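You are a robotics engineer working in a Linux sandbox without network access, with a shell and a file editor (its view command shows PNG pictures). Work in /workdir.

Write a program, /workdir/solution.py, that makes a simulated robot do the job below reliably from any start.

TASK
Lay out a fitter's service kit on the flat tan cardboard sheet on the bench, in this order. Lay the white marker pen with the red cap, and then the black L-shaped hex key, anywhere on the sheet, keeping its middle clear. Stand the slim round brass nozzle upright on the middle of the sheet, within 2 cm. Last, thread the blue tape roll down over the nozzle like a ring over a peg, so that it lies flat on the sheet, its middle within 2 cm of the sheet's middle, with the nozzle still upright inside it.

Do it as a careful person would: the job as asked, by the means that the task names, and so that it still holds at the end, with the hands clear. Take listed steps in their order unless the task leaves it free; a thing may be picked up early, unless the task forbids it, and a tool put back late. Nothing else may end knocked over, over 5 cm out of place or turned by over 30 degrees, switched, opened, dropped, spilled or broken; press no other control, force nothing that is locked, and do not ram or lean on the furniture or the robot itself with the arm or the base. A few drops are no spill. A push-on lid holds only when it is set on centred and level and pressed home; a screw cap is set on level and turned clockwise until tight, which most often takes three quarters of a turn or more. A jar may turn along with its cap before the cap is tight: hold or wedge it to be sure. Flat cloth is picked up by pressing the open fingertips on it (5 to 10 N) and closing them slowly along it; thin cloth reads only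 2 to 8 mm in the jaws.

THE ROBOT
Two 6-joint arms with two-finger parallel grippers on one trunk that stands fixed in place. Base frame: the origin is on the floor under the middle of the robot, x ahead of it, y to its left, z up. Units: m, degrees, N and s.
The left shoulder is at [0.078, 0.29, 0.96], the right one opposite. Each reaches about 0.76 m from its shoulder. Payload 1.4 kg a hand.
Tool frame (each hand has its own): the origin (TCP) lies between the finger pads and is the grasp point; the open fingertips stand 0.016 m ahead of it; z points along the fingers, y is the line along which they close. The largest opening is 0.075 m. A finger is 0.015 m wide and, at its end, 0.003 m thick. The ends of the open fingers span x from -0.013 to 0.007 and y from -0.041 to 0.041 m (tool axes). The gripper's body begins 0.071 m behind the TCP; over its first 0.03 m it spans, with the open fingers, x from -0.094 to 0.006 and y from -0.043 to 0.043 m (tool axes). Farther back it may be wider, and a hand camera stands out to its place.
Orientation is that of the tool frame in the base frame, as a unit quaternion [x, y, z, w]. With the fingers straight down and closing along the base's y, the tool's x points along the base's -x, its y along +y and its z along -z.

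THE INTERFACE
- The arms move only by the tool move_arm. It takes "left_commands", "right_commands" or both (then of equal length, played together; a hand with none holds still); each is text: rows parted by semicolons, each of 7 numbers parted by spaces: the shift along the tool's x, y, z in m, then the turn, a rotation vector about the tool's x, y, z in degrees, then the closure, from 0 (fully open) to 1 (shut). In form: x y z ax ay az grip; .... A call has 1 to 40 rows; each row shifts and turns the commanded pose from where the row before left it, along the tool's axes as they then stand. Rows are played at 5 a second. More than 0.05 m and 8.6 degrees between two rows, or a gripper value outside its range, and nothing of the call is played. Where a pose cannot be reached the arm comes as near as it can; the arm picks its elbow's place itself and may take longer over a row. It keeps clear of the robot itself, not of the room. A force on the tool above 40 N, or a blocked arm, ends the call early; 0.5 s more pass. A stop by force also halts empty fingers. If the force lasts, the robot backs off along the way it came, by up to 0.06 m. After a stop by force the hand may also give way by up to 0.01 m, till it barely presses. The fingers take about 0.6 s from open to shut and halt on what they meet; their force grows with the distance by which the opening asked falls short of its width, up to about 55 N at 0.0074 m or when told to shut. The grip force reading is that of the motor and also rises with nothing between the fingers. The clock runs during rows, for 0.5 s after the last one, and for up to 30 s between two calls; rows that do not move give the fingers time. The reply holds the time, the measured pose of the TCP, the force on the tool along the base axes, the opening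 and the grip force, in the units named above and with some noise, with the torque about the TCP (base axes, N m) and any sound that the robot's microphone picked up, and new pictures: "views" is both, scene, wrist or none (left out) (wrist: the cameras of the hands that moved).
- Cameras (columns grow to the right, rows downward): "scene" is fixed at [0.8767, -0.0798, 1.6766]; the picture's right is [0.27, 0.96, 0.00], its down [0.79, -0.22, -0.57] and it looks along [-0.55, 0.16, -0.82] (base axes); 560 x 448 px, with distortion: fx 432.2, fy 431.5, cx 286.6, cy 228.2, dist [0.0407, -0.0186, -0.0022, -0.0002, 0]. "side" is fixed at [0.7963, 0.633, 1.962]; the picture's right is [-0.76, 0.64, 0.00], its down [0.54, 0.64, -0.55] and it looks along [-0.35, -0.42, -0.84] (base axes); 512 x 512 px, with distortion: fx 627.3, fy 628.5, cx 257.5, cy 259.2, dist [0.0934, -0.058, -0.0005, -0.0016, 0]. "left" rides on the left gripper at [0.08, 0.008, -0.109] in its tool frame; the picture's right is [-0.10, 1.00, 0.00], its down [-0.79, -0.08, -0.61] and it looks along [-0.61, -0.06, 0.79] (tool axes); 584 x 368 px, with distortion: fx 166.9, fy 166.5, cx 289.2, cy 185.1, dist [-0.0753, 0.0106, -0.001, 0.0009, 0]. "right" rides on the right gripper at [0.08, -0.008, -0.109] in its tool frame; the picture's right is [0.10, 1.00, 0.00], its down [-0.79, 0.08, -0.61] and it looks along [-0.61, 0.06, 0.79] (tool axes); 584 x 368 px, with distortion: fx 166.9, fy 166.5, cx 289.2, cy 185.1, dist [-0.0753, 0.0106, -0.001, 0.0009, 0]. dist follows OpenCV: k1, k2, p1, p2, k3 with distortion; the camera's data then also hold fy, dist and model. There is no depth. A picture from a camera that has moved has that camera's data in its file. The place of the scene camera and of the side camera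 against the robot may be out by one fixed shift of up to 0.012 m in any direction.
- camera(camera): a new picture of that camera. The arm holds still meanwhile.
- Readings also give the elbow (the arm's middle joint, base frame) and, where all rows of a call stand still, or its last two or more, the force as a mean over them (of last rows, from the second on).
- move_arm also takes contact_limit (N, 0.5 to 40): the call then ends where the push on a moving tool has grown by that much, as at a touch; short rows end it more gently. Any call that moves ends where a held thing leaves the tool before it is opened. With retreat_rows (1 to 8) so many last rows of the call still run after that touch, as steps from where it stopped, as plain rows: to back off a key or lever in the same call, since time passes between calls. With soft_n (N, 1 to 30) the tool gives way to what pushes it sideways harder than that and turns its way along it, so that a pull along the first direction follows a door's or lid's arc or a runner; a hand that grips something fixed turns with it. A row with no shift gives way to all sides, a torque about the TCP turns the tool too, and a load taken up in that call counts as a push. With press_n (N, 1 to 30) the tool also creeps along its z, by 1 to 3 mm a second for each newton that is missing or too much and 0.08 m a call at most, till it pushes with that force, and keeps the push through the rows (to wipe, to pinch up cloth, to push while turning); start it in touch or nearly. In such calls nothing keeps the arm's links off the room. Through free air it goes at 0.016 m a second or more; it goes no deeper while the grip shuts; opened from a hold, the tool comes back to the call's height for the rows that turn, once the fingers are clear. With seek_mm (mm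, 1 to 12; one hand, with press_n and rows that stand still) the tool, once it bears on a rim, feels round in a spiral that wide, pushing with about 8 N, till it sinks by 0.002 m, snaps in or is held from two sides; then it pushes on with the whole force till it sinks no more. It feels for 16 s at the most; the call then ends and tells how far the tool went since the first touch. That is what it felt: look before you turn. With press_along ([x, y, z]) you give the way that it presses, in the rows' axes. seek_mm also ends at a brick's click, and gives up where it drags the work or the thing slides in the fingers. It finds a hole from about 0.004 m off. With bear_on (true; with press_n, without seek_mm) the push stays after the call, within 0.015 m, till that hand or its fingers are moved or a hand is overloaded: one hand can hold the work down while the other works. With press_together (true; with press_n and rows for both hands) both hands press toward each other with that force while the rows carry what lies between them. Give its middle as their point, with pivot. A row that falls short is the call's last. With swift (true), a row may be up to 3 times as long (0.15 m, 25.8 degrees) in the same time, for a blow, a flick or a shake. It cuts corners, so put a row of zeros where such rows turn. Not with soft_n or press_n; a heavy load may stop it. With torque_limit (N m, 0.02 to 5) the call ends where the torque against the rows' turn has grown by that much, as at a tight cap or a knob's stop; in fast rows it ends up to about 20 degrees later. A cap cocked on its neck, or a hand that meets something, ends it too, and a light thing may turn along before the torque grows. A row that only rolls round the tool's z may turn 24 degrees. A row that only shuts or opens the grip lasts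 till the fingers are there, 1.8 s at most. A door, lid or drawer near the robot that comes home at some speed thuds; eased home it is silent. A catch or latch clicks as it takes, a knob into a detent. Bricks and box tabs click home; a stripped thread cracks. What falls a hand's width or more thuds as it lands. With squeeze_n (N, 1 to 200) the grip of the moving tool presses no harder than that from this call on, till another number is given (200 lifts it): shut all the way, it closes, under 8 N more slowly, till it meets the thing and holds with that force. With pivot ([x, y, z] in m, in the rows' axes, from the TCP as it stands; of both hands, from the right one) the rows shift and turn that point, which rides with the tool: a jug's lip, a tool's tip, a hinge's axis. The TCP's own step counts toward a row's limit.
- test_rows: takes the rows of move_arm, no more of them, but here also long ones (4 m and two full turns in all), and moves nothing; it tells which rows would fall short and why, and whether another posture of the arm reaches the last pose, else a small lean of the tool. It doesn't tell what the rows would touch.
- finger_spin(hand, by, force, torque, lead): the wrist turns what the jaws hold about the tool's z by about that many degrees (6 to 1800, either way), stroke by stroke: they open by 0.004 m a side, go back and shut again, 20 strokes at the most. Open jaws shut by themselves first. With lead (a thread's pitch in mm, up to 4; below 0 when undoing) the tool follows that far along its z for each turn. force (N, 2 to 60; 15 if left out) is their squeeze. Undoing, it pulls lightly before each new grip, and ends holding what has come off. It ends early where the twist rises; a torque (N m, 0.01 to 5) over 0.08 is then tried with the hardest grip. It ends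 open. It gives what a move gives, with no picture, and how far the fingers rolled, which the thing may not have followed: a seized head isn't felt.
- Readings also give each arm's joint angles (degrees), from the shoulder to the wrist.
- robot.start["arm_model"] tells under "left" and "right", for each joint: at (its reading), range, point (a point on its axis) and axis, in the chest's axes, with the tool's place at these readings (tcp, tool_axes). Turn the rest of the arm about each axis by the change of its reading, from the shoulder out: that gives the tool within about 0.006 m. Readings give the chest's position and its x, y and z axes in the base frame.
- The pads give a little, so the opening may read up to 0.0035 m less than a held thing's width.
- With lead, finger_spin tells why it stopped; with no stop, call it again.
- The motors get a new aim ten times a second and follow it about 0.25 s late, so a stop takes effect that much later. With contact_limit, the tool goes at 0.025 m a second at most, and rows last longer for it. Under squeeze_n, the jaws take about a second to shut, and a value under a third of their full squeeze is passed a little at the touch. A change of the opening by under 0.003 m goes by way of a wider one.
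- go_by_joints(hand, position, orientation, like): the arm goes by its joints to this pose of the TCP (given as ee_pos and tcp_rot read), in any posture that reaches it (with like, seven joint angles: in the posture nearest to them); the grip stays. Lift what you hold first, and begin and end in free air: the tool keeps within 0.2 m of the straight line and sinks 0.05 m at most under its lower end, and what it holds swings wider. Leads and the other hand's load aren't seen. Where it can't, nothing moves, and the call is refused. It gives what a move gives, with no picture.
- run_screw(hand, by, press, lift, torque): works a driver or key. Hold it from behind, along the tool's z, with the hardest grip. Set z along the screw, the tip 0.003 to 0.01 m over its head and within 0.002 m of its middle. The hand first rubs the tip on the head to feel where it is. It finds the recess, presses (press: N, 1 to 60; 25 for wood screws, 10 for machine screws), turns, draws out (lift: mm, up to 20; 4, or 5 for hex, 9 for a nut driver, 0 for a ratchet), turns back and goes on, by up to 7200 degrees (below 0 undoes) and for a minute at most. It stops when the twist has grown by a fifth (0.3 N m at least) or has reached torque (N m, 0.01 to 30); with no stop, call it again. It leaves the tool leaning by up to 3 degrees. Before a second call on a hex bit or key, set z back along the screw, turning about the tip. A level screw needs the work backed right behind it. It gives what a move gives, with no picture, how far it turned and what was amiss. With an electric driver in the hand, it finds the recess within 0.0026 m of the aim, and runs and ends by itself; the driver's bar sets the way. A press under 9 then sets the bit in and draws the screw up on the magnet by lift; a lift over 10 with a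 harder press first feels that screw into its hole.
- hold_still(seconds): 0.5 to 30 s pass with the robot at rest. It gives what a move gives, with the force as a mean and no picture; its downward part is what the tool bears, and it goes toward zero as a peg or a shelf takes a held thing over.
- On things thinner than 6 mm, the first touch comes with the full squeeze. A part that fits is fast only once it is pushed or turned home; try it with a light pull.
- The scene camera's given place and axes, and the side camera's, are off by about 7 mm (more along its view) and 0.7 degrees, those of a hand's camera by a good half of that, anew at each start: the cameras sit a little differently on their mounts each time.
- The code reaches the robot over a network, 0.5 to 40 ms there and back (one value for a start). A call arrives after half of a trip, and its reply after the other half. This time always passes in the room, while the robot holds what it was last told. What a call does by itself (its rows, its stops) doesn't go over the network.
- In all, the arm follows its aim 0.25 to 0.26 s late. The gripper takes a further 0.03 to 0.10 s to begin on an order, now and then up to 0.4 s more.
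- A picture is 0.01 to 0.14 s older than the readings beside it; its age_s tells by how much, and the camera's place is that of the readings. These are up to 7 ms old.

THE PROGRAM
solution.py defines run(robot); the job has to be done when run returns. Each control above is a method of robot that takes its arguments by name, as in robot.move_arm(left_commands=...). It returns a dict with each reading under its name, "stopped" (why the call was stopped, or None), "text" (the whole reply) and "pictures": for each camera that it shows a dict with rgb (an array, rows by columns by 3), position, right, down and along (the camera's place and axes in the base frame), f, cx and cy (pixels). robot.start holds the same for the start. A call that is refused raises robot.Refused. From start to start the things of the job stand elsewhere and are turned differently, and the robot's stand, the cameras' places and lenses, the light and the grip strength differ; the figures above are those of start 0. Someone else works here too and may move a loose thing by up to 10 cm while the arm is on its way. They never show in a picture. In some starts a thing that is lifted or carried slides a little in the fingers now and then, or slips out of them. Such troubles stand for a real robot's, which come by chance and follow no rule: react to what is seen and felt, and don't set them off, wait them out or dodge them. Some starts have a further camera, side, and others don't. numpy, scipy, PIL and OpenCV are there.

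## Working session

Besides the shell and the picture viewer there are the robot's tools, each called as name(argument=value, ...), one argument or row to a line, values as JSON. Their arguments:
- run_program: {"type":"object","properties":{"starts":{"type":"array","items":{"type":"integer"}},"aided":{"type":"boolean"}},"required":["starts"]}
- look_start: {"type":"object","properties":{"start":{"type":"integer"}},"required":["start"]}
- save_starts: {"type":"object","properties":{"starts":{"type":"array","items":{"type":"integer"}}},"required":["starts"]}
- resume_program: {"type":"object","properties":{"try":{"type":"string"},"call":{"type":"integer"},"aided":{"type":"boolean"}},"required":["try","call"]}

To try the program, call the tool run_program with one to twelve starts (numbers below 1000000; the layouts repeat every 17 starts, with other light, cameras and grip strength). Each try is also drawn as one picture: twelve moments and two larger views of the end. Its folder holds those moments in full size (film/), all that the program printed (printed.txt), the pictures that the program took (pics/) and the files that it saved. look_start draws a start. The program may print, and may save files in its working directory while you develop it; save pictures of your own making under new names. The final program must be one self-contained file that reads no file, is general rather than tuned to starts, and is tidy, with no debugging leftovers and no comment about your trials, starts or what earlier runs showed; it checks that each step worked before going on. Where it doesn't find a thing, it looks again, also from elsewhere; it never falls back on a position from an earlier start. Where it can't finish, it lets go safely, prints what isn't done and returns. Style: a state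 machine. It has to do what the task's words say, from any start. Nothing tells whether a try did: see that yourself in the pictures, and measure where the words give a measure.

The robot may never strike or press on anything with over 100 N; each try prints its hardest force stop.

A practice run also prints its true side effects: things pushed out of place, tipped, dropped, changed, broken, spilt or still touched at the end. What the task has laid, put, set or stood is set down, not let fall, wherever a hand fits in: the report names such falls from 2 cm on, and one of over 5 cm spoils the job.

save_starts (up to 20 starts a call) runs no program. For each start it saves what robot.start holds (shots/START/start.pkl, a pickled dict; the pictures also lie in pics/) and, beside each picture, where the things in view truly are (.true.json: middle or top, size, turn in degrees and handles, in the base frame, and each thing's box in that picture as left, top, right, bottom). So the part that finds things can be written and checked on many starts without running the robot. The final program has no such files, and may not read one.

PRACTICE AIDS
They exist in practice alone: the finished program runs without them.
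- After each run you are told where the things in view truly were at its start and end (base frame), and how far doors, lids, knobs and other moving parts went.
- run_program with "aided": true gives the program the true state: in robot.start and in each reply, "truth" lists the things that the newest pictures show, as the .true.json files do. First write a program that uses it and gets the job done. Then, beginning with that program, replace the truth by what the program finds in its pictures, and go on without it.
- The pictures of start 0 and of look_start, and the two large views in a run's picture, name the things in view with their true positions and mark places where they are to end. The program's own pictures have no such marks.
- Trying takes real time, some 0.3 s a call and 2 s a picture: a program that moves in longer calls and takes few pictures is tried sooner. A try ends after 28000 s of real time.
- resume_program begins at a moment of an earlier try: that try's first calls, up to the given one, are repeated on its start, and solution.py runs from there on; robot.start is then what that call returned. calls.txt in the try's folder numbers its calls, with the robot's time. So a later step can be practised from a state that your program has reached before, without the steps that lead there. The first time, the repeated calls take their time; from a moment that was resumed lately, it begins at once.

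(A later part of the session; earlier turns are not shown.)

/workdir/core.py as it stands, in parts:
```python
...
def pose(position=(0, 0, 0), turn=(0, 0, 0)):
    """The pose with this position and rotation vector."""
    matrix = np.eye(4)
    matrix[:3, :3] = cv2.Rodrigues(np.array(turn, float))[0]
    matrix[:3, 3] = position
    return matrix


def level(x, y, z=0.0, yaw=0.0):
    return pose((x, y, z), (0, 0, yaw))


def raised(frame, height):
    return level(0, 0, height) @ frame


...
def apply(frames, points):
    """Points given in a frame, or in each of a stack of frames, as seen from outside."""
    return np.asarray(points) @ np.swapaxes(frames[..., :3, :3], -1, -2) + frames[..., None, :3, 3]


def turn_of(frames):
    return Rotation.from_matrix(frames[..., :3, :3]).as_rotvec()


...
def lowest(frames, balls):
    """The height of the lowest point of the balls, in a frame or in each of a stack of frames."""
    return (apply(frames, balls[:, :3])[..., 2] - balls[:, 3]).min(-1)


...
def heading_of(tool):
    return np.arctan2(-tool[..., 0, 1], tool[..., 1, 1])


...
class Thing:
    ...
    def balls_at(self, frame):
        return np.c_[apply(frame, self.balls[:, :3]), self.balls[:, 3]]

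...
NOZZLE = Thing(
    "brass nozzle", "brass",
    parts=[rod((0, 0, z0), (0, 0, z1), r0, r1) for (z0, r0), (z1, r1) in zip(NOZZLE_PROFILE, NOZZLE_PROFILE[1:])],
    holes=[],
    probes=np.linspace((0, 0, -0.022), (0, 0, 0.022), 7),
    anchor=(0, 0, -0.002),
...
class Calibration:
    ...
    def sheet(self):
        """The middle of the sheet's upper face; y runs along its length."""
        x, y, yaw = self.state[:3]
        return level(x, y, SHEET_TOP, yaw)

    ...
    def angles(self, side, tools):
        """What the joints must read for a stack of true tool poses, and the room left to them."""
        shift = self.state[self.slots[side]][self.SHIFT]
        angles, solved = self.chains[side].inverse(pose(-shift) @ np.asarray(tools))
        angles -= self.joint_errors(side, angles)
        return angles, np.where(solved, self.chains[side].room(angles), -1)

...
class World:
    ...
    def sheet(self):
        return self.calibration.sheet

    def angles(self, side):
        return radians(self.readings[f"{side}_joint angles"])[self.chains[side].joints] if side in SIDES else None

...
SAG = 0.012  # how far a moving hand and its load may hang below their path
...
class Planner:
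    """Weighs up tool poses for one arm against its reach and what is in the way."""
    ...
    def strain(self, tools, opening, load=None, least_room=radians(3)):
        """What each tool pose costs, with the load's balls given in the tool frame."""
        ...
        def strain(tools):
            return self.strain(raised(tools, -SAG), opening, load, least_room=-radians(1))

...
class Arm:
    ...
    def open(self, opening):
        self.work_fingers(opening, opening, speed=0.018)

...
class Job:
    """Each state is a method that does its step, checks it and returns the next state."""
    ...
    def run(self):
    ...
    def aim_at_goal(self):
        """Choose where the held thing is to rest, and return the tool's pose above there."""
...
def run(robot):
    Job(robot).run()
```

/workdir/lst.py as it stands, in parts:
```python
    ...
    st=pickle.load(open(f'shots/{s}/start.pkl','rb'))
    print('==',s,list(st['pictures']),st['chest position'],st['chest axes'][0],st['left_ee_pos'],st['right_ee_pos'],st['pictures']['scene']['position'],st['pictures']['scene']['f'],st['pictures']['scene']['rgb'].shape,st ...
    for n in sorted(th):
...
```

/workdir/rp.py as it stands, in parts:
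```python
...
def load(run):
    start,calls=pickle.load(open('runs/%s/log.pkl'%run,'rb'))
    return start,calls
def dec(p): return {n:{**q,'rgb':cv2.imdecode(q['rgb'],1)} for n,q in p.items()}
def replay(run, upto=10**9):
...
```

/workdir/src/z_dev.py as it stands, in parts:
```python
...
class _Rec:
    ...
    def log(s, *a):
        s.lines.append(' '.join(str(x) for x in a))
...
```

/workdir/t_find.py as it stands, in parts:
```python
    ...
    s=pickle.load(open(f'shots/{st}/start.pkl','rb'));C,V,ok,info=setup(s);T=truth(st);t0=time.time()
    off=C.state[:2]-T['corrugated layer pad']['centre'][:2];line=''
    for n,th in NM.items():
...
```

```bash
cd /workdir && cp core.py core_013.py && cat > fk.py <<'E'
# run the state machine on a run's recorded replies, up to a call
import pickle, cv2, importlib, io, contextlib
class Stop(BaseException): pass
class Fake:
    class Refused(Exception): pass
    def __init__(s,run,upto):
        s.start,s.calls=pickle.load(open('runs/%s/log.pkl'%run,'rb')); s.i=0; s.upto=upto
    def __getattr__(s,name):
        def f(**kw):
            if s.i>=s.upto: raise Stop
            n,k,o,st=s.calls[s.i]; assert n==name,(s.i,n,name); s.i+=1; o=dict(o)
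            if o.get('pictures'): o['pictures']={n:{**q,'rgb':cv2.imdecode(q['rgb'],1)} for n,q in o['pictures'].items()}
            return o
        return f
def job_at(mod,run,upto,state=None):
    r=Fake(run,upto+(1000 if state else 0)); job=mod.Job(r)
    if state:
        f=getattr(job,state)
        def g():
            if r.i>=upto: raise Stop
            return f()
        setattr(job,state,g)
    try:
        with contextlib.redirect_stdout(io.StringIO()): job.run()
    except Stop: pass
    if state: delattr(job,state)
    return job
E
cat > t1.py <<'E'
import core_013 as C, fk, numpy as np
from core_013 import *
job=fk.job_at(C,'013_start62',225,'carry')
job.robot=None
for a in job.arms.values(): a.robot=None
above=job.aim_at_goal(); arm=job.arm; w=job.world
P=Planner(w,arm.side,{NOZZLE}); load=NOZZLE.balls_at(job.grip.in_hand)
start,goal=arm.tool,above
def d(T): return '%s h%.0f z%s'%((T[:3,3]*1000).round(),np.degrees(heading_of(T)),T[:3,2].round(2))
print(d(start),d(goal))
along = np.linspace(0, 1, 21)
headings = heading_of(start), heading_of(goal)
first, last = (level(0, 0, 0, -heading) @ end for heading, end in zip(headings, (start, goal)))
line = np.array([level(0, 0, 0, np.interp(part, (0, 1), headings)) @ first @ pose(turn=part * turn_of(inv(first) @ last)) for part in along])
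line[:, :3, 3] = np.linspace(start[:3, 3], goal[:3, 3], len(along))
line[:, 2, 3] += 0.045 - lowest(line, load)
ch=w.chains[arm.side]; print(np.degrees([ch.low,ch.high]).round())
for T in line:
    q,room=w.calibration.angles(arm.side,T[None])
    print(d(T),np.degrees(q[0]).round(),np.degrees(room).round(),'wr %.0f'%(apply(T,[(0,0,-.25)])[0,0]*1000),P.strain(np.array([raised(T,r-SAG) for r in (0,.025,.055,.1,.13)]),0.014,load,-radians(1)).round())
E
python t1.py
```

```text
[ 466. -242.   59.] h-82 z[ 0.08 -0.64 -0.76] [463. -46.  92.] h150 z[ 0.73 -0.42 -0.55]
[[-148.  -88.   22.  -88.    2. -118.]
 [ 173.  118.  175.   88.  178.  118.]]
[ 466. -242.   62.] h-82 z[ 0.08 -0.64 -0.76] [ 18.  45.  82.  64. 130. 105.] [13.] wr 445 [0. 0. 0. 1. 2.]
[ 466. -232.   65.] h-71 z[ 0.19 -0.55 -0.82] [ 17.  39.  90.  52. 126.  90.] [28.] wr 419 [0. 0. 0. 0. 0.]
[ 466. -222.   67.] h-59 z[ 0.26 -0.44 -0.86] [ 17.  35.  94.  44. 120.  76.] [42.] wr 401 [0. 0. 0. 0. 0.]
[ 465. -212.   70.] h-47 z[ 0.29 -0.32 -0.9 ] [ 16.  34.  95.  41. 113.  63.] [47.] wr 393 [0. 0. 0. 0. 0.]
[ 465. -202.   72.] h-36 z[ 0.28 -0.21 -0.94] [ 15.  34.  93.  41. 106.  51.] [47.] wr 394 [0. 0. 0. 0. 0.]
[ 465. -193.   74.] h-24 z[ 0.25 -0.12 -0.96] [ 15.  37.  89.  44. 100.  40.] [44.] wr 403 [0. 0. 0. 0. 0.]
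[ 465. -183.   76.] h-12 z[ 0.19 -0.05 -0.98] [15. 40. 82. 50. 96. 29.] [38.] wr 419 [0. 0. 0. 0. 0.]
[ 465. -173.   79.] h-1 z[ 0.11 -0.01 -0.99] [16. 45. 74. 57. 92. 19.] [31.] wr 438 [0. 0. 0. 0. 1.]
[ 465. -163.   82.] h11 z[ 0.02  0.   -1.  ] [18. 51. 63. 67. 91.  9.] [21.] wr 459 [   0.    0.    0.    2. 1000.]
[ 464. -153.   84.] h22 z[-0.06 -0.03 -1.  ] [20. 58. 50. 77. 91. -0.] [11.] wr 478 [   0.    1.    2. 1000. 1000.]
[ 464. -144.   86.] h34 z[-0.12 -0.08 -0.99] [22. 68. 33. 89. 92. -9.] [-1.] wr 494 [   2. 1000. 1000. 1000. 1000.]
[ 464. -134.   88.] h46 z[-0.16 -0.17 -0.97] [ 26.  80.  12.  99.  95. -17.] [-57.] wr 504 [1000. 1000. 1000. 1000. 1000.]
[ 464. -124.   90.] h57 z[-0.17 -0.26 -0.95] [ 29.  79.  12.  99.  99. -25.] [-57.] wr 506 [1000. 1000. 1000. 1000. 1000.]
[ 464. -114.   91.] h69 z[-0.14 -0.36 -0.92] [ 32.  79.  13.  99. 104. -33.] [-57.] wr 499 [1000. 1000. 1000. 1000. 1000.]
[ 464. -105.   92.] h81 z[-0.08 -0.46 -0.88] [ 36.  80.  14.  99. 110. -40.] [-57.] wr 483 [1000. 1000. 1000. 1000. 1000.]
[464. -95.  93.] h92 z[ 0.02 -0.54 -0.84] [ 39.  81.  14.  99. 116. -47.] [-57.] wr 458 [1000. 1000. 1000. 1000. 1000.]
[463. -85.  93.] h104 z[ 0.15 -0.59 -0.79] [ 43.  83.  13.  99. 123. -53.] [-57.] wr 427 [1000. 1000. 1000. 1000. 1000.]
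[463. -75.  93.] h115 z[ 0.29 -0.61 -0.74] [ 46.  70.  41.  88. 130. -61.] [0.] wr 391 [   2. 1000. 1000. 1000. 1000.]
[463. -65.  93.] h127 z[ 0.44 -0.59 -0.68] [ 48.  62.  60.  71. 137. -71.] [17.] wr 353 [   0.    0.    0.    2. 1000.]
[463. -56.  93.] h139 z[ 0.59 -0.52 -0.61] [ 50.  55.  77.  52. 143. -85.] [33.] wr 315 [0. 0. 0. 0. 0.]
[463. -46.  92.] h150 z[ 0.73 -0.42 -0.55] [  51.   48.   94.   26.  146. -103.] [15.] wr 281 [0. 0. 0. 0. 0.]
```

```bash
cd /workdir && cat lst.py; python - <<'E'
from rp import *
s,c=load('013_start62')
for i in list(range(113,128))+list(range(138,148))+list(range(159,171))+list(range(183,195)):
    n,kw,o,st=c[i]
    print(i,st[:8],n,kw.get('camera',''),len(kw.get('right_commands','').split(';')),np.round(np.array(o['right_ee_pos'])*1000),'gap %.1f F %.0f'%(o['right_finger_gap']*1000,o['right_finger_force']),o['right_contact_force'],o['stopped'] or '')
ims=[]
for i in (116,125,137,158,168,182,193,224):
    n,kw,o,st=c[i]
    if o.get('pictures'):
        p=dec(o['pictures'])['right']['rgb']; a=cv2.resize(p[130:230,240:360],None,fx=3,fy=3,interpolation=cv2.INTER_CUBIC); cv2.putText(a,str(i),(5,20),0,0.7,(255,0,0),2); ims.append(a)
while len(ims)<8: ims.append(ims[0]*0)
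cv2.imwrite('v/a.png',np.vstack([np.hstack(ims[:4]),np.hstack(ims[4:])])[...,::-1])
E
```

```text
import json,glob,pickle,sys
for s in map(int,sys.argv[1:]):
    th={}
    for f in sorted(glob.glob(f'shots/{s}/pics/*.true.json')):
        for t in json.load(open(f))['things']:
            if t['name']!='brass fitting' and ('size' in t or t['name'] not in th): th[t['name']]=t
    st=pickle.load(open(f'shots/{s}/start.pkl','rb'))
    print('==',s,list(st['pictures']),st['chest position'],st['chest axes'][0],st['left_ee_pos'],st['right_ee_pos'],st['pictures']['scene']['position'],st['pictures']['scene']['f'],st['pictures']['scene']['rgb'].shape,st['pictures']['left']['f'],st['pictures']['left']['rgb'].shape)
    for n in sorted(th):
        t=th[n];print('   ',n[:12].ljust(12),t['centre'],t.get('size'),t.get('yaw'),t.get('tilt'),t.get('foot_top_z'),t.get('handles',''))Traceback (most recent call last):
  File "<stdin>", line 5, in <module>
KeyError: 'right_ee_pos'
```

View /workdir/v/a.png

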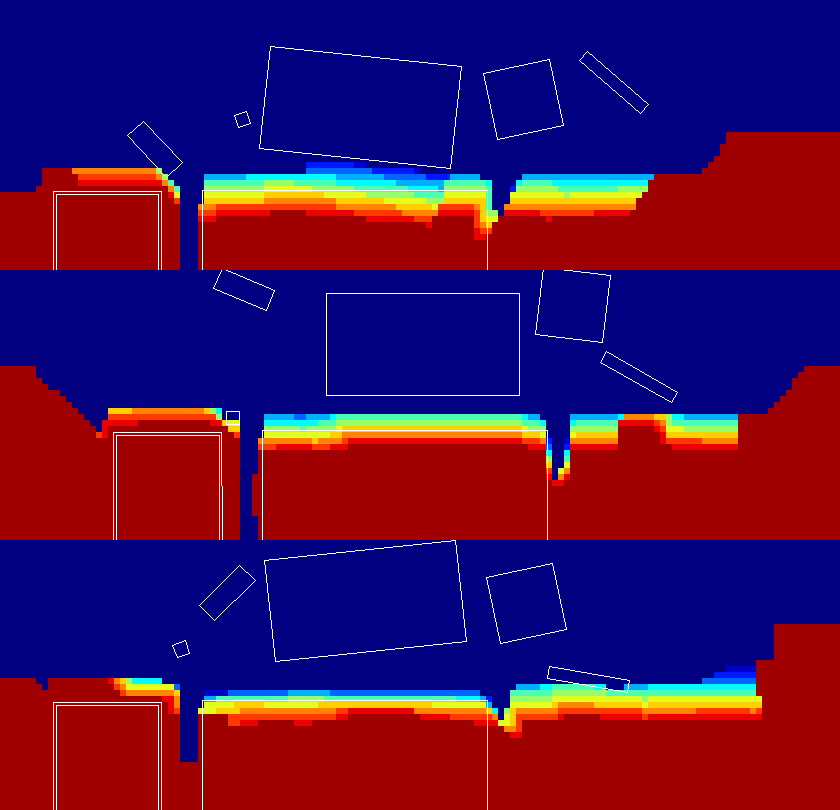

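```bash
cd /workdir && python - <<'E'
from rp import *
s,c=load('013_start62')
for i in list(range(121,126))+list(range(143,148))+list(range(164,171))+list(range(189,194))+[100,101,103]:
    n,kw,o,st=c[i]
    if n!='camera': print(i,st[:5],len(kw.get('right_commands','').split(';')),np.round(np.array(o['right_ee_pos'])*1000),'gap %.1f F %.0f'%(o['right_finger_gap']*1000,o['right_finger_force']),o['right_contact_force'],(o['stopped'] or '')[:20])
ims=[]
for i in (116,125,137,158,168,182,193,224):
    n,kw,o,st=c[i]
    if o.get('pictures'):
        p=dec(o['pictures'])['right']['rgb']; h,w=p.shape[:2]; a=cv2.resize(p[h//2-50:h//2+50,w//2-55:w//2+65],None,fx=3,fy=3,interpolation=cv2.INTER_CUBIC); cv2.putText(a,str(i),(5,20),0,0.7,(255,0,0),2); ims.append(a)
while len(ims)<8: ims.append(ims[0]*0)
cv2.imwrite('v/a.png',np.vstack([np.hstack(ims[:4]),np.hstack(ims[4:])])[...,::-1])
E
```

```text
121 grasp 2 [536. -96. 778.] gap 42.0 F 0 [-0.3, -0.2, 4.1] 
122 grasp 2 [536. -95. 778.] gap 42.0 F 0 [-0.7, -0.6, 4.9] 
123 grasp 2 [536. -96. 778.] gap 42.0 F 0 [-0.3, 0.6, 4.2] 
124 grasp 6 [539. -94. 778.] gap 14.4 F 51 [1.9, 1.0, 1.8] 
125 grasp 7 [536. -95. 821.] gap 0.0 F 36 [0.4, -0.6, -1.6] 
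143 grasp 2 [544. -95. 776.] gap 42.3 F 0 [-2.2, 0.1, 4.6] 
144 grasp 2 [544. -95. 776.] gap 42.3 F 0 [0.1, 0.4, 3.5] 
145 grasp 6 [545. -95. 776.] gap 14.0 F 50 [-0.6, 0.3, 3.6] 
146 grasp 7 [542. -96. 819.] gap 0.0 F 40 [0.9, -0.2, 0.2] stopped in row 7 (ri
147 recov 8 [542. -95. 819.] gap 19.8 F 0 [1.1, 0.4, 0.3] 
164 grasp 2 [546. -96. 778.] gap 42.0 F 0 [-3.6, -1.5, 3.4] 
165 grasp 2 [546. -96. 778.] gap 42.0 F 0 [-2.2, 0.5, 3.0] 
166 grasp 6 [548. -95. 778.] gap 14.4 F 50 [-3.4, -1.1, 2.4] 
167 grasp 7 [545. -96. 816.] gap 14.4 F 51 [0.2, 0.2, -3.3] 
169 carry 19 [ 528. -113.  829.] gap 0.0 F 39 [-8.9, -2.9, -0.8] stopped in row 7 (ri
170 recov 8 [ 528. -114.  829.] gap 20.3 F 0 [-3.2, -2.1, 0.3] 
189 grasp 2 [582. -77. 773.] gap 32.3 F 0 [-5.1, -2.2, 4.4] 
190 grasp 2 [582. -78. 774.] gap 32.3 F 0 [-1.4, -1.6, 3.0] 
191 grasp 5 [582. -76. 774.] gap 13.9 F 51 [-2.5, -1.7, 2.9] 
192 grasp 7 [579. -79. 809.] gap 13.9 F 51 [-1.1, -0.9, -2.7] 
100 grasp 6 [ 517. -238.  784.] gap 21.3 F 52 [-1.0, -0.6, 2.8] 
101 grasp 7 [ 514. -238.  824.] gap 21.3 F 51 [0.6, -0.4, -2.7] 
103 carry 10 [467. -53. 827.] gap 0.0 F 38 [1.9, 0.6, -0.5] stopped in row 10 (r
```

View /workdir/v/a.png

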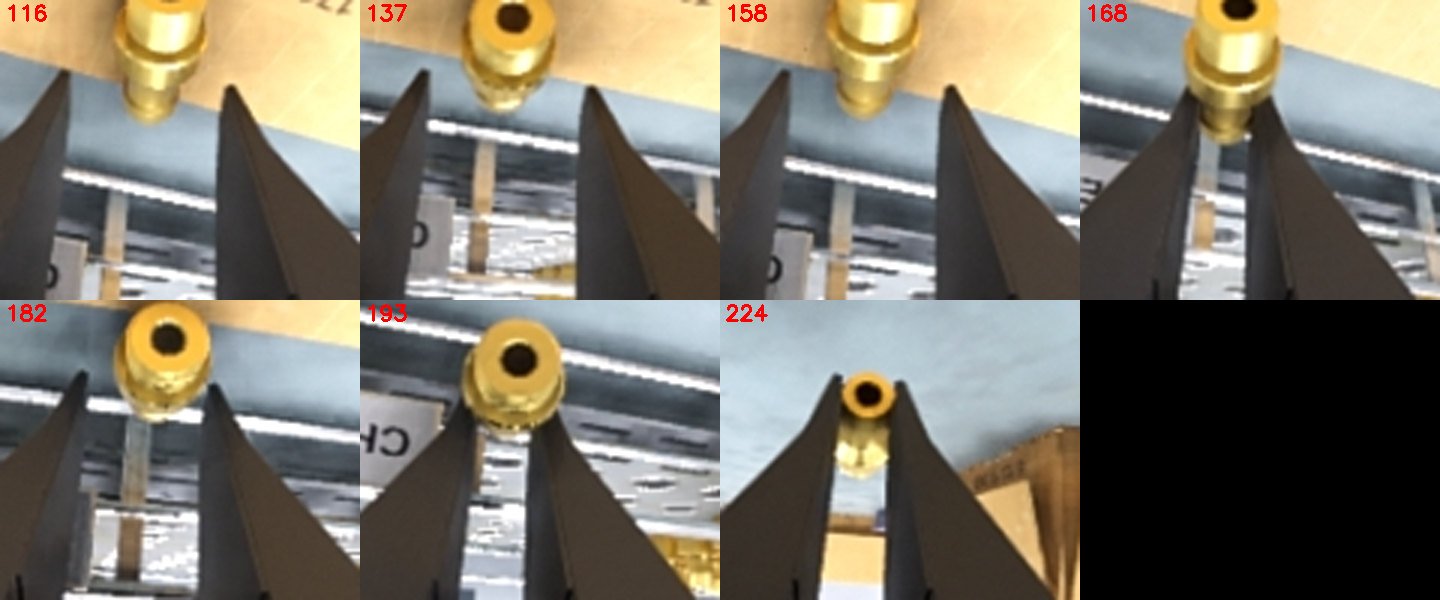

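```bash
cd /workdir && grep -E "(carry|set_down|release) (tap|mar)" runs/013_start59/log.txt | cut -c1-220; grep -E "(carry|set_down|release) (bra)" runs/013_start53/log.txt | cut -c1-220; python - <<'E'
from rp import *
for run,rng,side in (('013_start59',list(range(34,46))+list(range(146,156)),'left'),('013_start53',range(101,111),'right')):
  s,c=load(run)
  for i in rng:
    n,kw,o,st=c[i]
    if n!='camera': print(i,st[:5],len(kw.get(side+'_commands','').split(';')),np.round(np.array(o[side+'_ee_pos'])*1000,1),'gap %.1f'%(o[side+'_finger_gap']*1000),o[side+'_contact_force'])
E
```

```text
#36 49s cpu0.9 carry mar l tool(413 112 65 h-15 t9 r-0) off[-1.  1. 41.] gap 15.6 held(417 111 53 y-15 t0) TRUE(417 111 56 y-15 t1) INH[-1. -0. -3.] -> SET_DOWN
#45 59s cpu0.1 set_down mar l tool(414 112 21 h-15 t9 r0) off[-0.  0. -3.] gap 15.6 held(418 111 9 y-15 t0) -> RELEASE
#51 64s cpu0.8 release mar l at(416 107 12 y-16 t0) sheet(416 -2 3 y-0 t0) TRUE(417 106 12 y-15 t0) -> CHOOSE
#148 166s cpu0.6 carry tap l tool(424 44 100 h-20 t19 r0) off[-2.  2. 76.] gap 16.9 held(413 -2 91 y-20 t1) TRUE(417 0 95 y84 t1) INH[-4.  4. -2.] -> SET_DOWN
#156 176s cpu0.1 set_down tap l tool(424 43 21 h-20 t19 r0) off[-2.  1. -3.] gap 16.9 held(413 -3 13 y-20 t1) -> RELEASE
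#161 180s cpu0.7 release tap l at(419 -2 16 y-6 t0) sheet(415 -9 3 y-0 t0) TRUE(421 -3 15 y85 t0) -> CHOOSE
#103 120s cpu0.6 carry bra r tool(491 4 67 h-1 t19 r-0) off[-2. -1. 39.] gap 20.7 held(495 4 67 y-1 t1) TRUE(493 1 70 y-45 t1) INH[ 1. -3. -3.] -> SET_DOWN
#111 129s cpu0.1 set_down bra r tool(492 4 25 h-1 t20 r-0) off[-1. -2. -3.] gap 20.7 held(496 4 25 y-1 t0) -> RELEASE
#116 133s cpu0.8 release bra r at(494 8 28 y6 t0) sheet(498 9 3 y-1 t0) TRUE(495 5 28 y-45 t0) -> CHOOSE
36 set_d 2 [416.2 100.5 826.9] gap 15.6 [-3.5, 2.9, 0.2]
37 set_d 6 [415.8 100.3 791.8] gap 15.6 [-0.1, -0.1, 1.8]
38 set_d 2 [415.4 100.3 787.5] gap 15.6 [-0.3, 0.1, 1.0]
39 set_d 2 [415.6 100.5 784.6] gap 15.6 [-0.1, 0.7, 1.7]
40 set_d 2 [416.2 100.3 783. ] gap 15.6 [-0.6, 0.4, 1.0]
41 set_d 2 [416.3 100.2 782.8] gap 15.6 [-0.3, -0.5, 3.3]
42 set_d 2 [416.3 100.1 782.5] gap 15.6 [0.7, 0.2, 5.3]
43 set_d 2 [416.5 100.2 782.6] gap 15.6 [0.8, 0.2, 6.1]
44 set_d 2 [416.6 100.3 782.8] gap 15.6 [0.3, -0.6, 4.3]
45 relea 2 [416.6 100.  783.3] gap 15.6 [-1.7, 0.5, 0.7]
148 set_d 2 [425.7  28.7 869.8] gap 16.9 [-2.6, 2.2, -3.0]
149 set_d 10 [425.   29.  794.6] gap 16.9 [-0.3, 0.5, 1.1]
150 set_d 2 [424.1  29.8 789.4] gap 16.9 [-0.2, -0.2, 1.1]
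151 set_d 2 [424.6  29.6 787.9] gap 16.9 [-1.4, 1.2, 0.6]
152 set_d 2 [425.4  28.7 787.6] gap 16.9 [-0.5, 0.6, 0.7]
153 set_d 2 [425.6  28.5 787.4] gap 16.9 [-1.1, 0.8, 3.5]
154 set_d 2 [425.8  28.4 787.2] gap 16.9 [-1.8, 1.7, 3.3]
155 set_d 2 [425.9  28.3 787.5] gap 16.9 [-1.3, 1.3, 2.6]
103 set_d 2 [492.4   7.6 828.5] gap 20.7 [-5.0, -4.8, -1.3]
104 set_d 6 [492.    6.6 791.3] gap 20.7 [5.3, 4.7, -0.4]
105 set_d 2 [492.9   6.5 786. ] gap 20.7 [0.3, 0.3, 1.3]
106 set_d 2 [493.3   6.  785.7] gap 20.7 [4.1, 4.1, 1.5]
107 set_d 2 [492.5   6.9 785.6] gap 20.7 [-2.1, -1.5, 3.2]
108 set_d 2 [492.6   6.7 785.5] gap 20.7 [0.8, 1.2, 4.1]
109 set_d 2 [492.5   7.  785.4] gap 20.7 [1.5, 1.7, 5.2]
110 set_d 2 [492.5   6.8 785.5] gap 20.7 [-3.1, -1.3, 3.8]
```

```bash
cd /workdir && grep -E "inspect|survey" runs/013_start59/log.txt | cut -c1-260; python - <<'E'
from rp import *
for run in ('013_start59','013_start53'):
  for i,st,vs,w,tr in replay(run):
    t=tr.get('corrugated layer pad')
    if t: print(i,st[:11],[v.name[:2] for v in vs],np.round(np.array(t['centre'][:2])*1000),np.round(w.sheet[:2,3]*1000,1),end=' | ')
  print()
E
```

```text
#17 28s cpu3.1 survey  l sheet(419 0 3 y-0 t0)tap(419 241 13 y0 t0) mar(363 407 9 y-51 t0) bra(335 -194 25 y-4 t0) hex(358 -314 2 y-124 t0) -> CHOOSE
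#167 185s cpu1.0 inspect  l sheet(414 -13 3 y-0 t0)tap(418 -3 16 y-5 t0) mar(413 102 12 y-15 t0) bra(412 -14 28 y-26 t0) hex(415 -127 6 y180 t0) -> DONE
-1 start ['sc', 'si', 'ri', 'le'] [420.   0.] [417.9   0. ] | 2 survey: ['ri'] [420.   0.] [418.8  -0.7] | 4 survey: ['ri'] [420.   0.] [419.  -1.] | 6 survey: ['ri'] [420.   0.] [418.8  -2.2] | 9 survey: ['le'] [420.   0.] [419.   -0.7] | 11 survey: ['le'] [420.   0.] [419.3  -0.6] | 13 survey: ['le'] [420.   0.] [4.195e+02 4.000e-01] | 16 survey: ['sc', 'si'] [420.   0.] [4.19e+02 3.00e-01] | 20 approach:ma ['sc', 'si', 'le'] [420.   0.] [4.188e+02 3.000e-01] | 23 descend:mar ['le'] [420.   0.] [4.188e+02 3.000e-01] | 31 grasp:marke ['le'] [420.   0.] [417.9   0.7] | 35 carry:marke ['sc', 'si', 'le'] [420.   0.] [4.18e+02 3.00e-01] | 50 release:mar ['sc', 'si', 'le'] [418.  -7.] [416.5  -2.3] | 56 approach:he ['sc', 'si', 'ri'] [418.  -7.] [416.2  -5.4] | 60 descend:hex ['ri'] [418.  -7.] [416.2  -5.4] | 65 recover:hex ['sc', 'si', 'ri'] [418.  -7.] [415.8  -6.2] | 69 approach:he ['sc', 'si', 'ri'] [418.  -7.] [415.8  -6.4] | 72 descend:hex ['ri'] [418.  -7.] [415.8  -6.4] | 82 grasp:hex k ['ri'] [418.  -7.] [415.2  -6.7] | 86 carry:hex k ['sc', 'si', 'ri'] [418.  -7.] [415.5  -6.3] | 102 release:hex ['sc', 'si', 'ri'] [418.  -7.] [415.7  -6.2] | 107 approach:br ['sc', 'si', 'ri'] [418.  -7.] [415.6  -6.6] | 110 descend:bra ['ri'] [418.  -7.] [415.5  -6.6] | 114 grasp:brass ['ri'] [418.  -7.] [415.4  -6.6] | 118 carry:brass ['sc', 'si', 'ri'] [418.  -7.] [415.6  -6.6] | 131 release:bra ['sc', 'si', 'ri'] [418.  -7.] [415.6  -6.4] | 137 approach:ta ['sc', 'si', 'le'] [418.  -7.] [415.4  -6.6] | 140 descend:tap ['le'] [418.  -7.] [415.3  -6.7] | 143 grasp:tape  ['le'] [418.  -7.] [415.3  -6.8] | 147 carry:tape  ['sc', 'si',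 'le'] [418.  -7.] [415.5  -6.8] | 160 release:tap ['sc', 'si', 'le'] [417. -16.] [414.6  -9. ] | 166 inspect: ['sc', 'si', 'le', 'ri'] [417. -16.] [413.9 -13.3] | 
-1 start ['sc', 'si', 'ri', 'le'] [498.   5.] [493.9   7. ] | 2 survey: ['ri'] [498.   5.] [496.3   4. ] | 4 survey: ['ri'] [498.   5.] [495.8   6.2] | 6 survey: ['ri'] [498.   5.] [496.4   5.1] | 9 survey: ['le'] [498.   5.] [497.5   4.8] | 11 survey: ['le'] [498.   5.] [497.3   4.5] | 13 survey: ['le'] [498.   5.] [497.3   5.3] | 16 survey: ['sc', 'si'] [498.   5.] [497.1   5.4] | 20 approach:ma ['sc', 'si', 'le'] [498.   5.] [496.6   5.8] | 23 descend:mar ['le'] [498.   5.] [496.7   6.1] | 32 grasp:marke ['le'] [498.   5.] [496.8   6.4] | 36 carry:marke ['sc', 'si', 'le'] [498.   5.] [497.    5.1] | 49 release:mar ['sc', 'si', 'le'] [498.   5.] [497.4   4.8] | 55 approach:he ['sc', 'si', 'ri'] [498.   5.] [496.4   5.1] | 58 descend:hex ['ri'] [498.   5.] [496.3   4.9] | 67 grasp:hex k ['ri'] [498.   5.] [496.3   4.4] | 71 carry:hex k ['sc', 'si', 'ri'] [498.   5.] [496.8   5.9] | 86 release:hex ['sc', 'si', 'ri'] [498.   4.] [497.    5.9] | 91 approach:br ['sc', 'si', 'ri'] [498.   4.] [497.    5.3] | 94 descend:bra ['ri'] [498.   4.] [496.9   5.2] | 98 grasp:brass ['ri'] [498.   4.] [496.8   5.4] | 102 carry:brass ['sc', 'si', 'ri'] [498.   4.] [497.1   5.4] | 115 release:bra ['sc', 'si', 'ri'] [499.  10.] [498.    8.8] | 121 approach:ta ['sc', 'si', 'le'] [499.  10.] [497.7  10. ] | 124 descend:tap ['le'] [499.  10.] [497.5  10. ] | 127 grasp:tape  ['le'] [499.  10.] [497.5  10.1] | 131 carry:tape  ['sc', 'si', 'le'] [499.  10.] [497.5  10.3] | 145 release:tap ['sc', 'si', 'le'] [499.  10.] [497.6  10.4] | 151 inspect: ['sc', 'si', 'le', 'ri'] [499.  10.] [497.4  10.4] | 
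```

```bash
cd /workdir && grep -E " bra " runs/013_start58/log.txt | cut -c1-200; grep -hE "plan bra" runs/013_start60/log.txt runs/010_start{24,32,33}/log.txt runs/009_start12/log.txt| cut -c1-200; grep -hE "plan hex" runs/013_start55/log.txt;  python - <<'E'
from rp import *
s,c=load('013_start58'); last=None
for i,(n,kw,o,st) in enumerate(c):
    for t in o.get('truth') or []:
        if 'flap' in t['name'] and o.get('pictures') and t['centre']!=last: print(i,st,t['name'],t['centre']); last=t['centre']
E
```

```text
#104 120s cpu0.3 plan bra r target(588 -310 25 h-49 t35 r0) open 0.050 -> APPROACH
#109 126s cpu0.8 approach bra r at(589 -314 25 y-49 t0) TRUE(592 -317 25 y0 t0) -> DESCEND
#113 130s cpu0.1 descend bra r at(587 -314 25 y-49 t0) TRUE(592 -317 25 y0 t0) -> GRASP
#116 135s cpu0.3 grasp bra r tool(582 -309 63 h-49 t35 r-1) off[-1. -1. 38.] gap 20.9 held(585 -313 65 y-49 t1) TRUE(588 -318 64 y0 t1) INH[-4. -1.  4.] -> CARRY
#120 140s cpu0.7 carry bra r tool(462 4 64 h-40 t35 r-0) off[-2. -0. 38.] gap 20.9 held(466 1 66 y-40 t0) TRUE(470 -3 64 y9 t0) INH[-3. -1.  5.] -> SET_DOWN
#127 148s cpu0.1 set_down bra r tool(465 5 28 h-40 t35 r-0) off[-0.  0.  2.] gap 20.9 held(469 2 30 y-40 t0) -> RELEASE
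#132 153s cpu0.7 release bra r at(471 1 28 y-41 t0) sheet(469 1 3 y0 t0) TRUE(472 -1 28 y9 t0) -> CHOOSE
#85 104s cpu0.2 plan bra r target(584 -322 25 h-20 t30 r0) open 0.050 -> APPROACH
#89 105s cpu0.2 plan bra r target(586 -314 24 h-26 t40 r0) open 0.038 -> APPROACH
#89 104s cpu0.3 plan bra r target(576 -421 25 h-33 t35 r0) open 0.050 -> APPROACH
#116 130s cpu0.3 plan bra r target(620 -397 24 h-18 t40 r0) open 0.050 -> APPROACH
#87 107s cpu0.2 plan bra r target(496 -372 25 h-15 t30 r0) open 0.050 -> APPROACH
#51 66s cpu0.3 plan hex r target(589 -468 15 h43 t40 r0) open 0.020 -> APPROACH
4 survey: bench carton front flap [0.604, -0.425, 0.84]
4 survey: bench carton left flap [0.78, -0.322, 0.844]
6 survey: bench carton front flap [0.604, -0.425, 0.84]
6 survey: bench carton left flap [0.78, -0.322, 0.844]
6 survey: bench carton right flap [0.78, -0.528, 0.844]
15 survey: bench carton front flap [0.604, -0.425, 0.84]
59 approach:hex key bench carton left flap [0.78, -0.322, 0.844]
60 approach:hex key bench carton front flap [0.604, -0.425, 0.84]
60 approach:hex key bench carton left flap [0.78, -0.322, 0.844]
61 approach:hex key bench carton front flap [0.604, -0.425, 0.84]
61 approach:hex key bench carton left flap [0.78, -0.322, 0.844]
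64 descend:hex key bench carton front flap [0.604, -0.425, 0.84]
64 descend:hex key bench carton left flap [0.78, -0.322, 0.844]
67 recover:hex key bench carton front flap [0.604, -0.425, 0.84]
67 recover:hex key bench carton left flap [0.78, -0.322, 0.844]
68 recover:hex key bench carton front flap [0.604, -0.425, 0.84]
68 recover:hex key bench carton left flap [0.78, -0.322, 0.844]
69 recover:hex key bench carton front flap [0.604, -0.425, 0.84]
69 recover:hex key bench carton left flap [0.78, -0.322, 0.844]
71 approach:hex key bench carton front flap [0.604, -0.425, 0.84]
71 approach:hex key bench carton left flap [0.78, -0.322, 0.844]
71 approach:hex key bench carton right flap [0.78, -0.528, 0.844]
72 approach:hex key bench carton front flap [0.604, -0.425, 0.84]
72 approach:hex key bench carton left flap [0.78, -0.322, 0.844]
72 approach:hex key bench carton right flap [0.78, -0.528, 0.844]
73 approach:hex key bench carton front flap [0.604, -0.425, 0.84]
73 approach:hex key bench carton left flap [0.78, -0.322, 0.844]
73 approach:hex key bench carton right flap [0.78, -0.528, 0.844]
76 descend:hex key bench carton front flap [0.604, -0.425, 0.84]
76 descend:hex key bench carton left flap [0.78, -0.322, 0.844]
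76 descend:hex key bench carton right flap [0.78, -0.528, 0.844]
84 grasp:hex key bench carton front flap [0.604, -0.425, 0.84]
84 grasp:hex key bench carton left flap [0.78, -0.322, 0.844]
84 grasp:hex key bench carton right flap [0.78, -0.528, 0.844]
86 carry:hex key bench carton front flap [0.604, -0.425, 0.84]
86 carry:hex key bench carton left flap [0.78, -0.322, 0.844]
87 carry:hex key bench carton front flap [0.604, -0.425, 0.84]
87 carry:hex key bench carton left flap [0.78, -0.322, 0.844]
88 carry:hex key bench carton front flap [0.604, -0.425, 0.84]
88 carry:hex key bench carton left flap [0.78, -0.322, 0.844]
101 release:hex key bench carton front flap [0.604, -0.425, 0.84]
101 release:hex key bench carton left flap [0.78, -0.322, 0.844]
102 release:hex key bench carton front flap [0.604, -0.425, 0.84]
102 release:hex key bench carton left flap [0.78, -0.322, 0.844]
103 release:hex key bench carton front flap [0.604, -0.425, 0.84]
103 release:hex key bench carton left flap [0.78, -0.322, 0.844]
106 approach:brass nozzle bench carton front flap [0.604, -0.425, 0.84]
106 approach:brass nozzle bench carton left flap [0.78, -0.322, 0.844]
106 approach:brass nozzle bench carton right flap [0.78, -0.528, 0.844]
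107 approach:brass nozzle bench carton front flap [0.604, -0.425, 0.84]
107 approach:brass nozzle bench carton left flap [0.78, -0.322, 0.844]
107 approach:brass nozzle bench carton right flap [0.78, -0.528, 0.844]
108 approach:brass nozzle bench carton front flap [0.604, -0.425, 0.84]
108 approach:brass nozzle bench carton left flap [0.78, -0.322, 0.844]
108 approach:brass nozzle bench carton right flap [0.78, -0.528, 0.844]
112 descend:brass nozzle bench carton front flap [0.604, -0.425, 0.84]
112 descend:brass nozzle bench carton left flap [0.78, -0.322, 0.844]
112 descend:brass nozzle bench carton right flap [0.78, -0.528, 0.844]
115 grasp:brass nozzle bench carton front flap [0.602, -0.433, 0.84]
115 grasp:brass nozzle bench carton left flap [0.776, -0.327, 0.844]
115 grasp:brass nozzle bench carton right flap [0.781, -0.532, 0.844]
135 approach:tape roll bench carton front flap [0.602, -0.433, 0.84]
```

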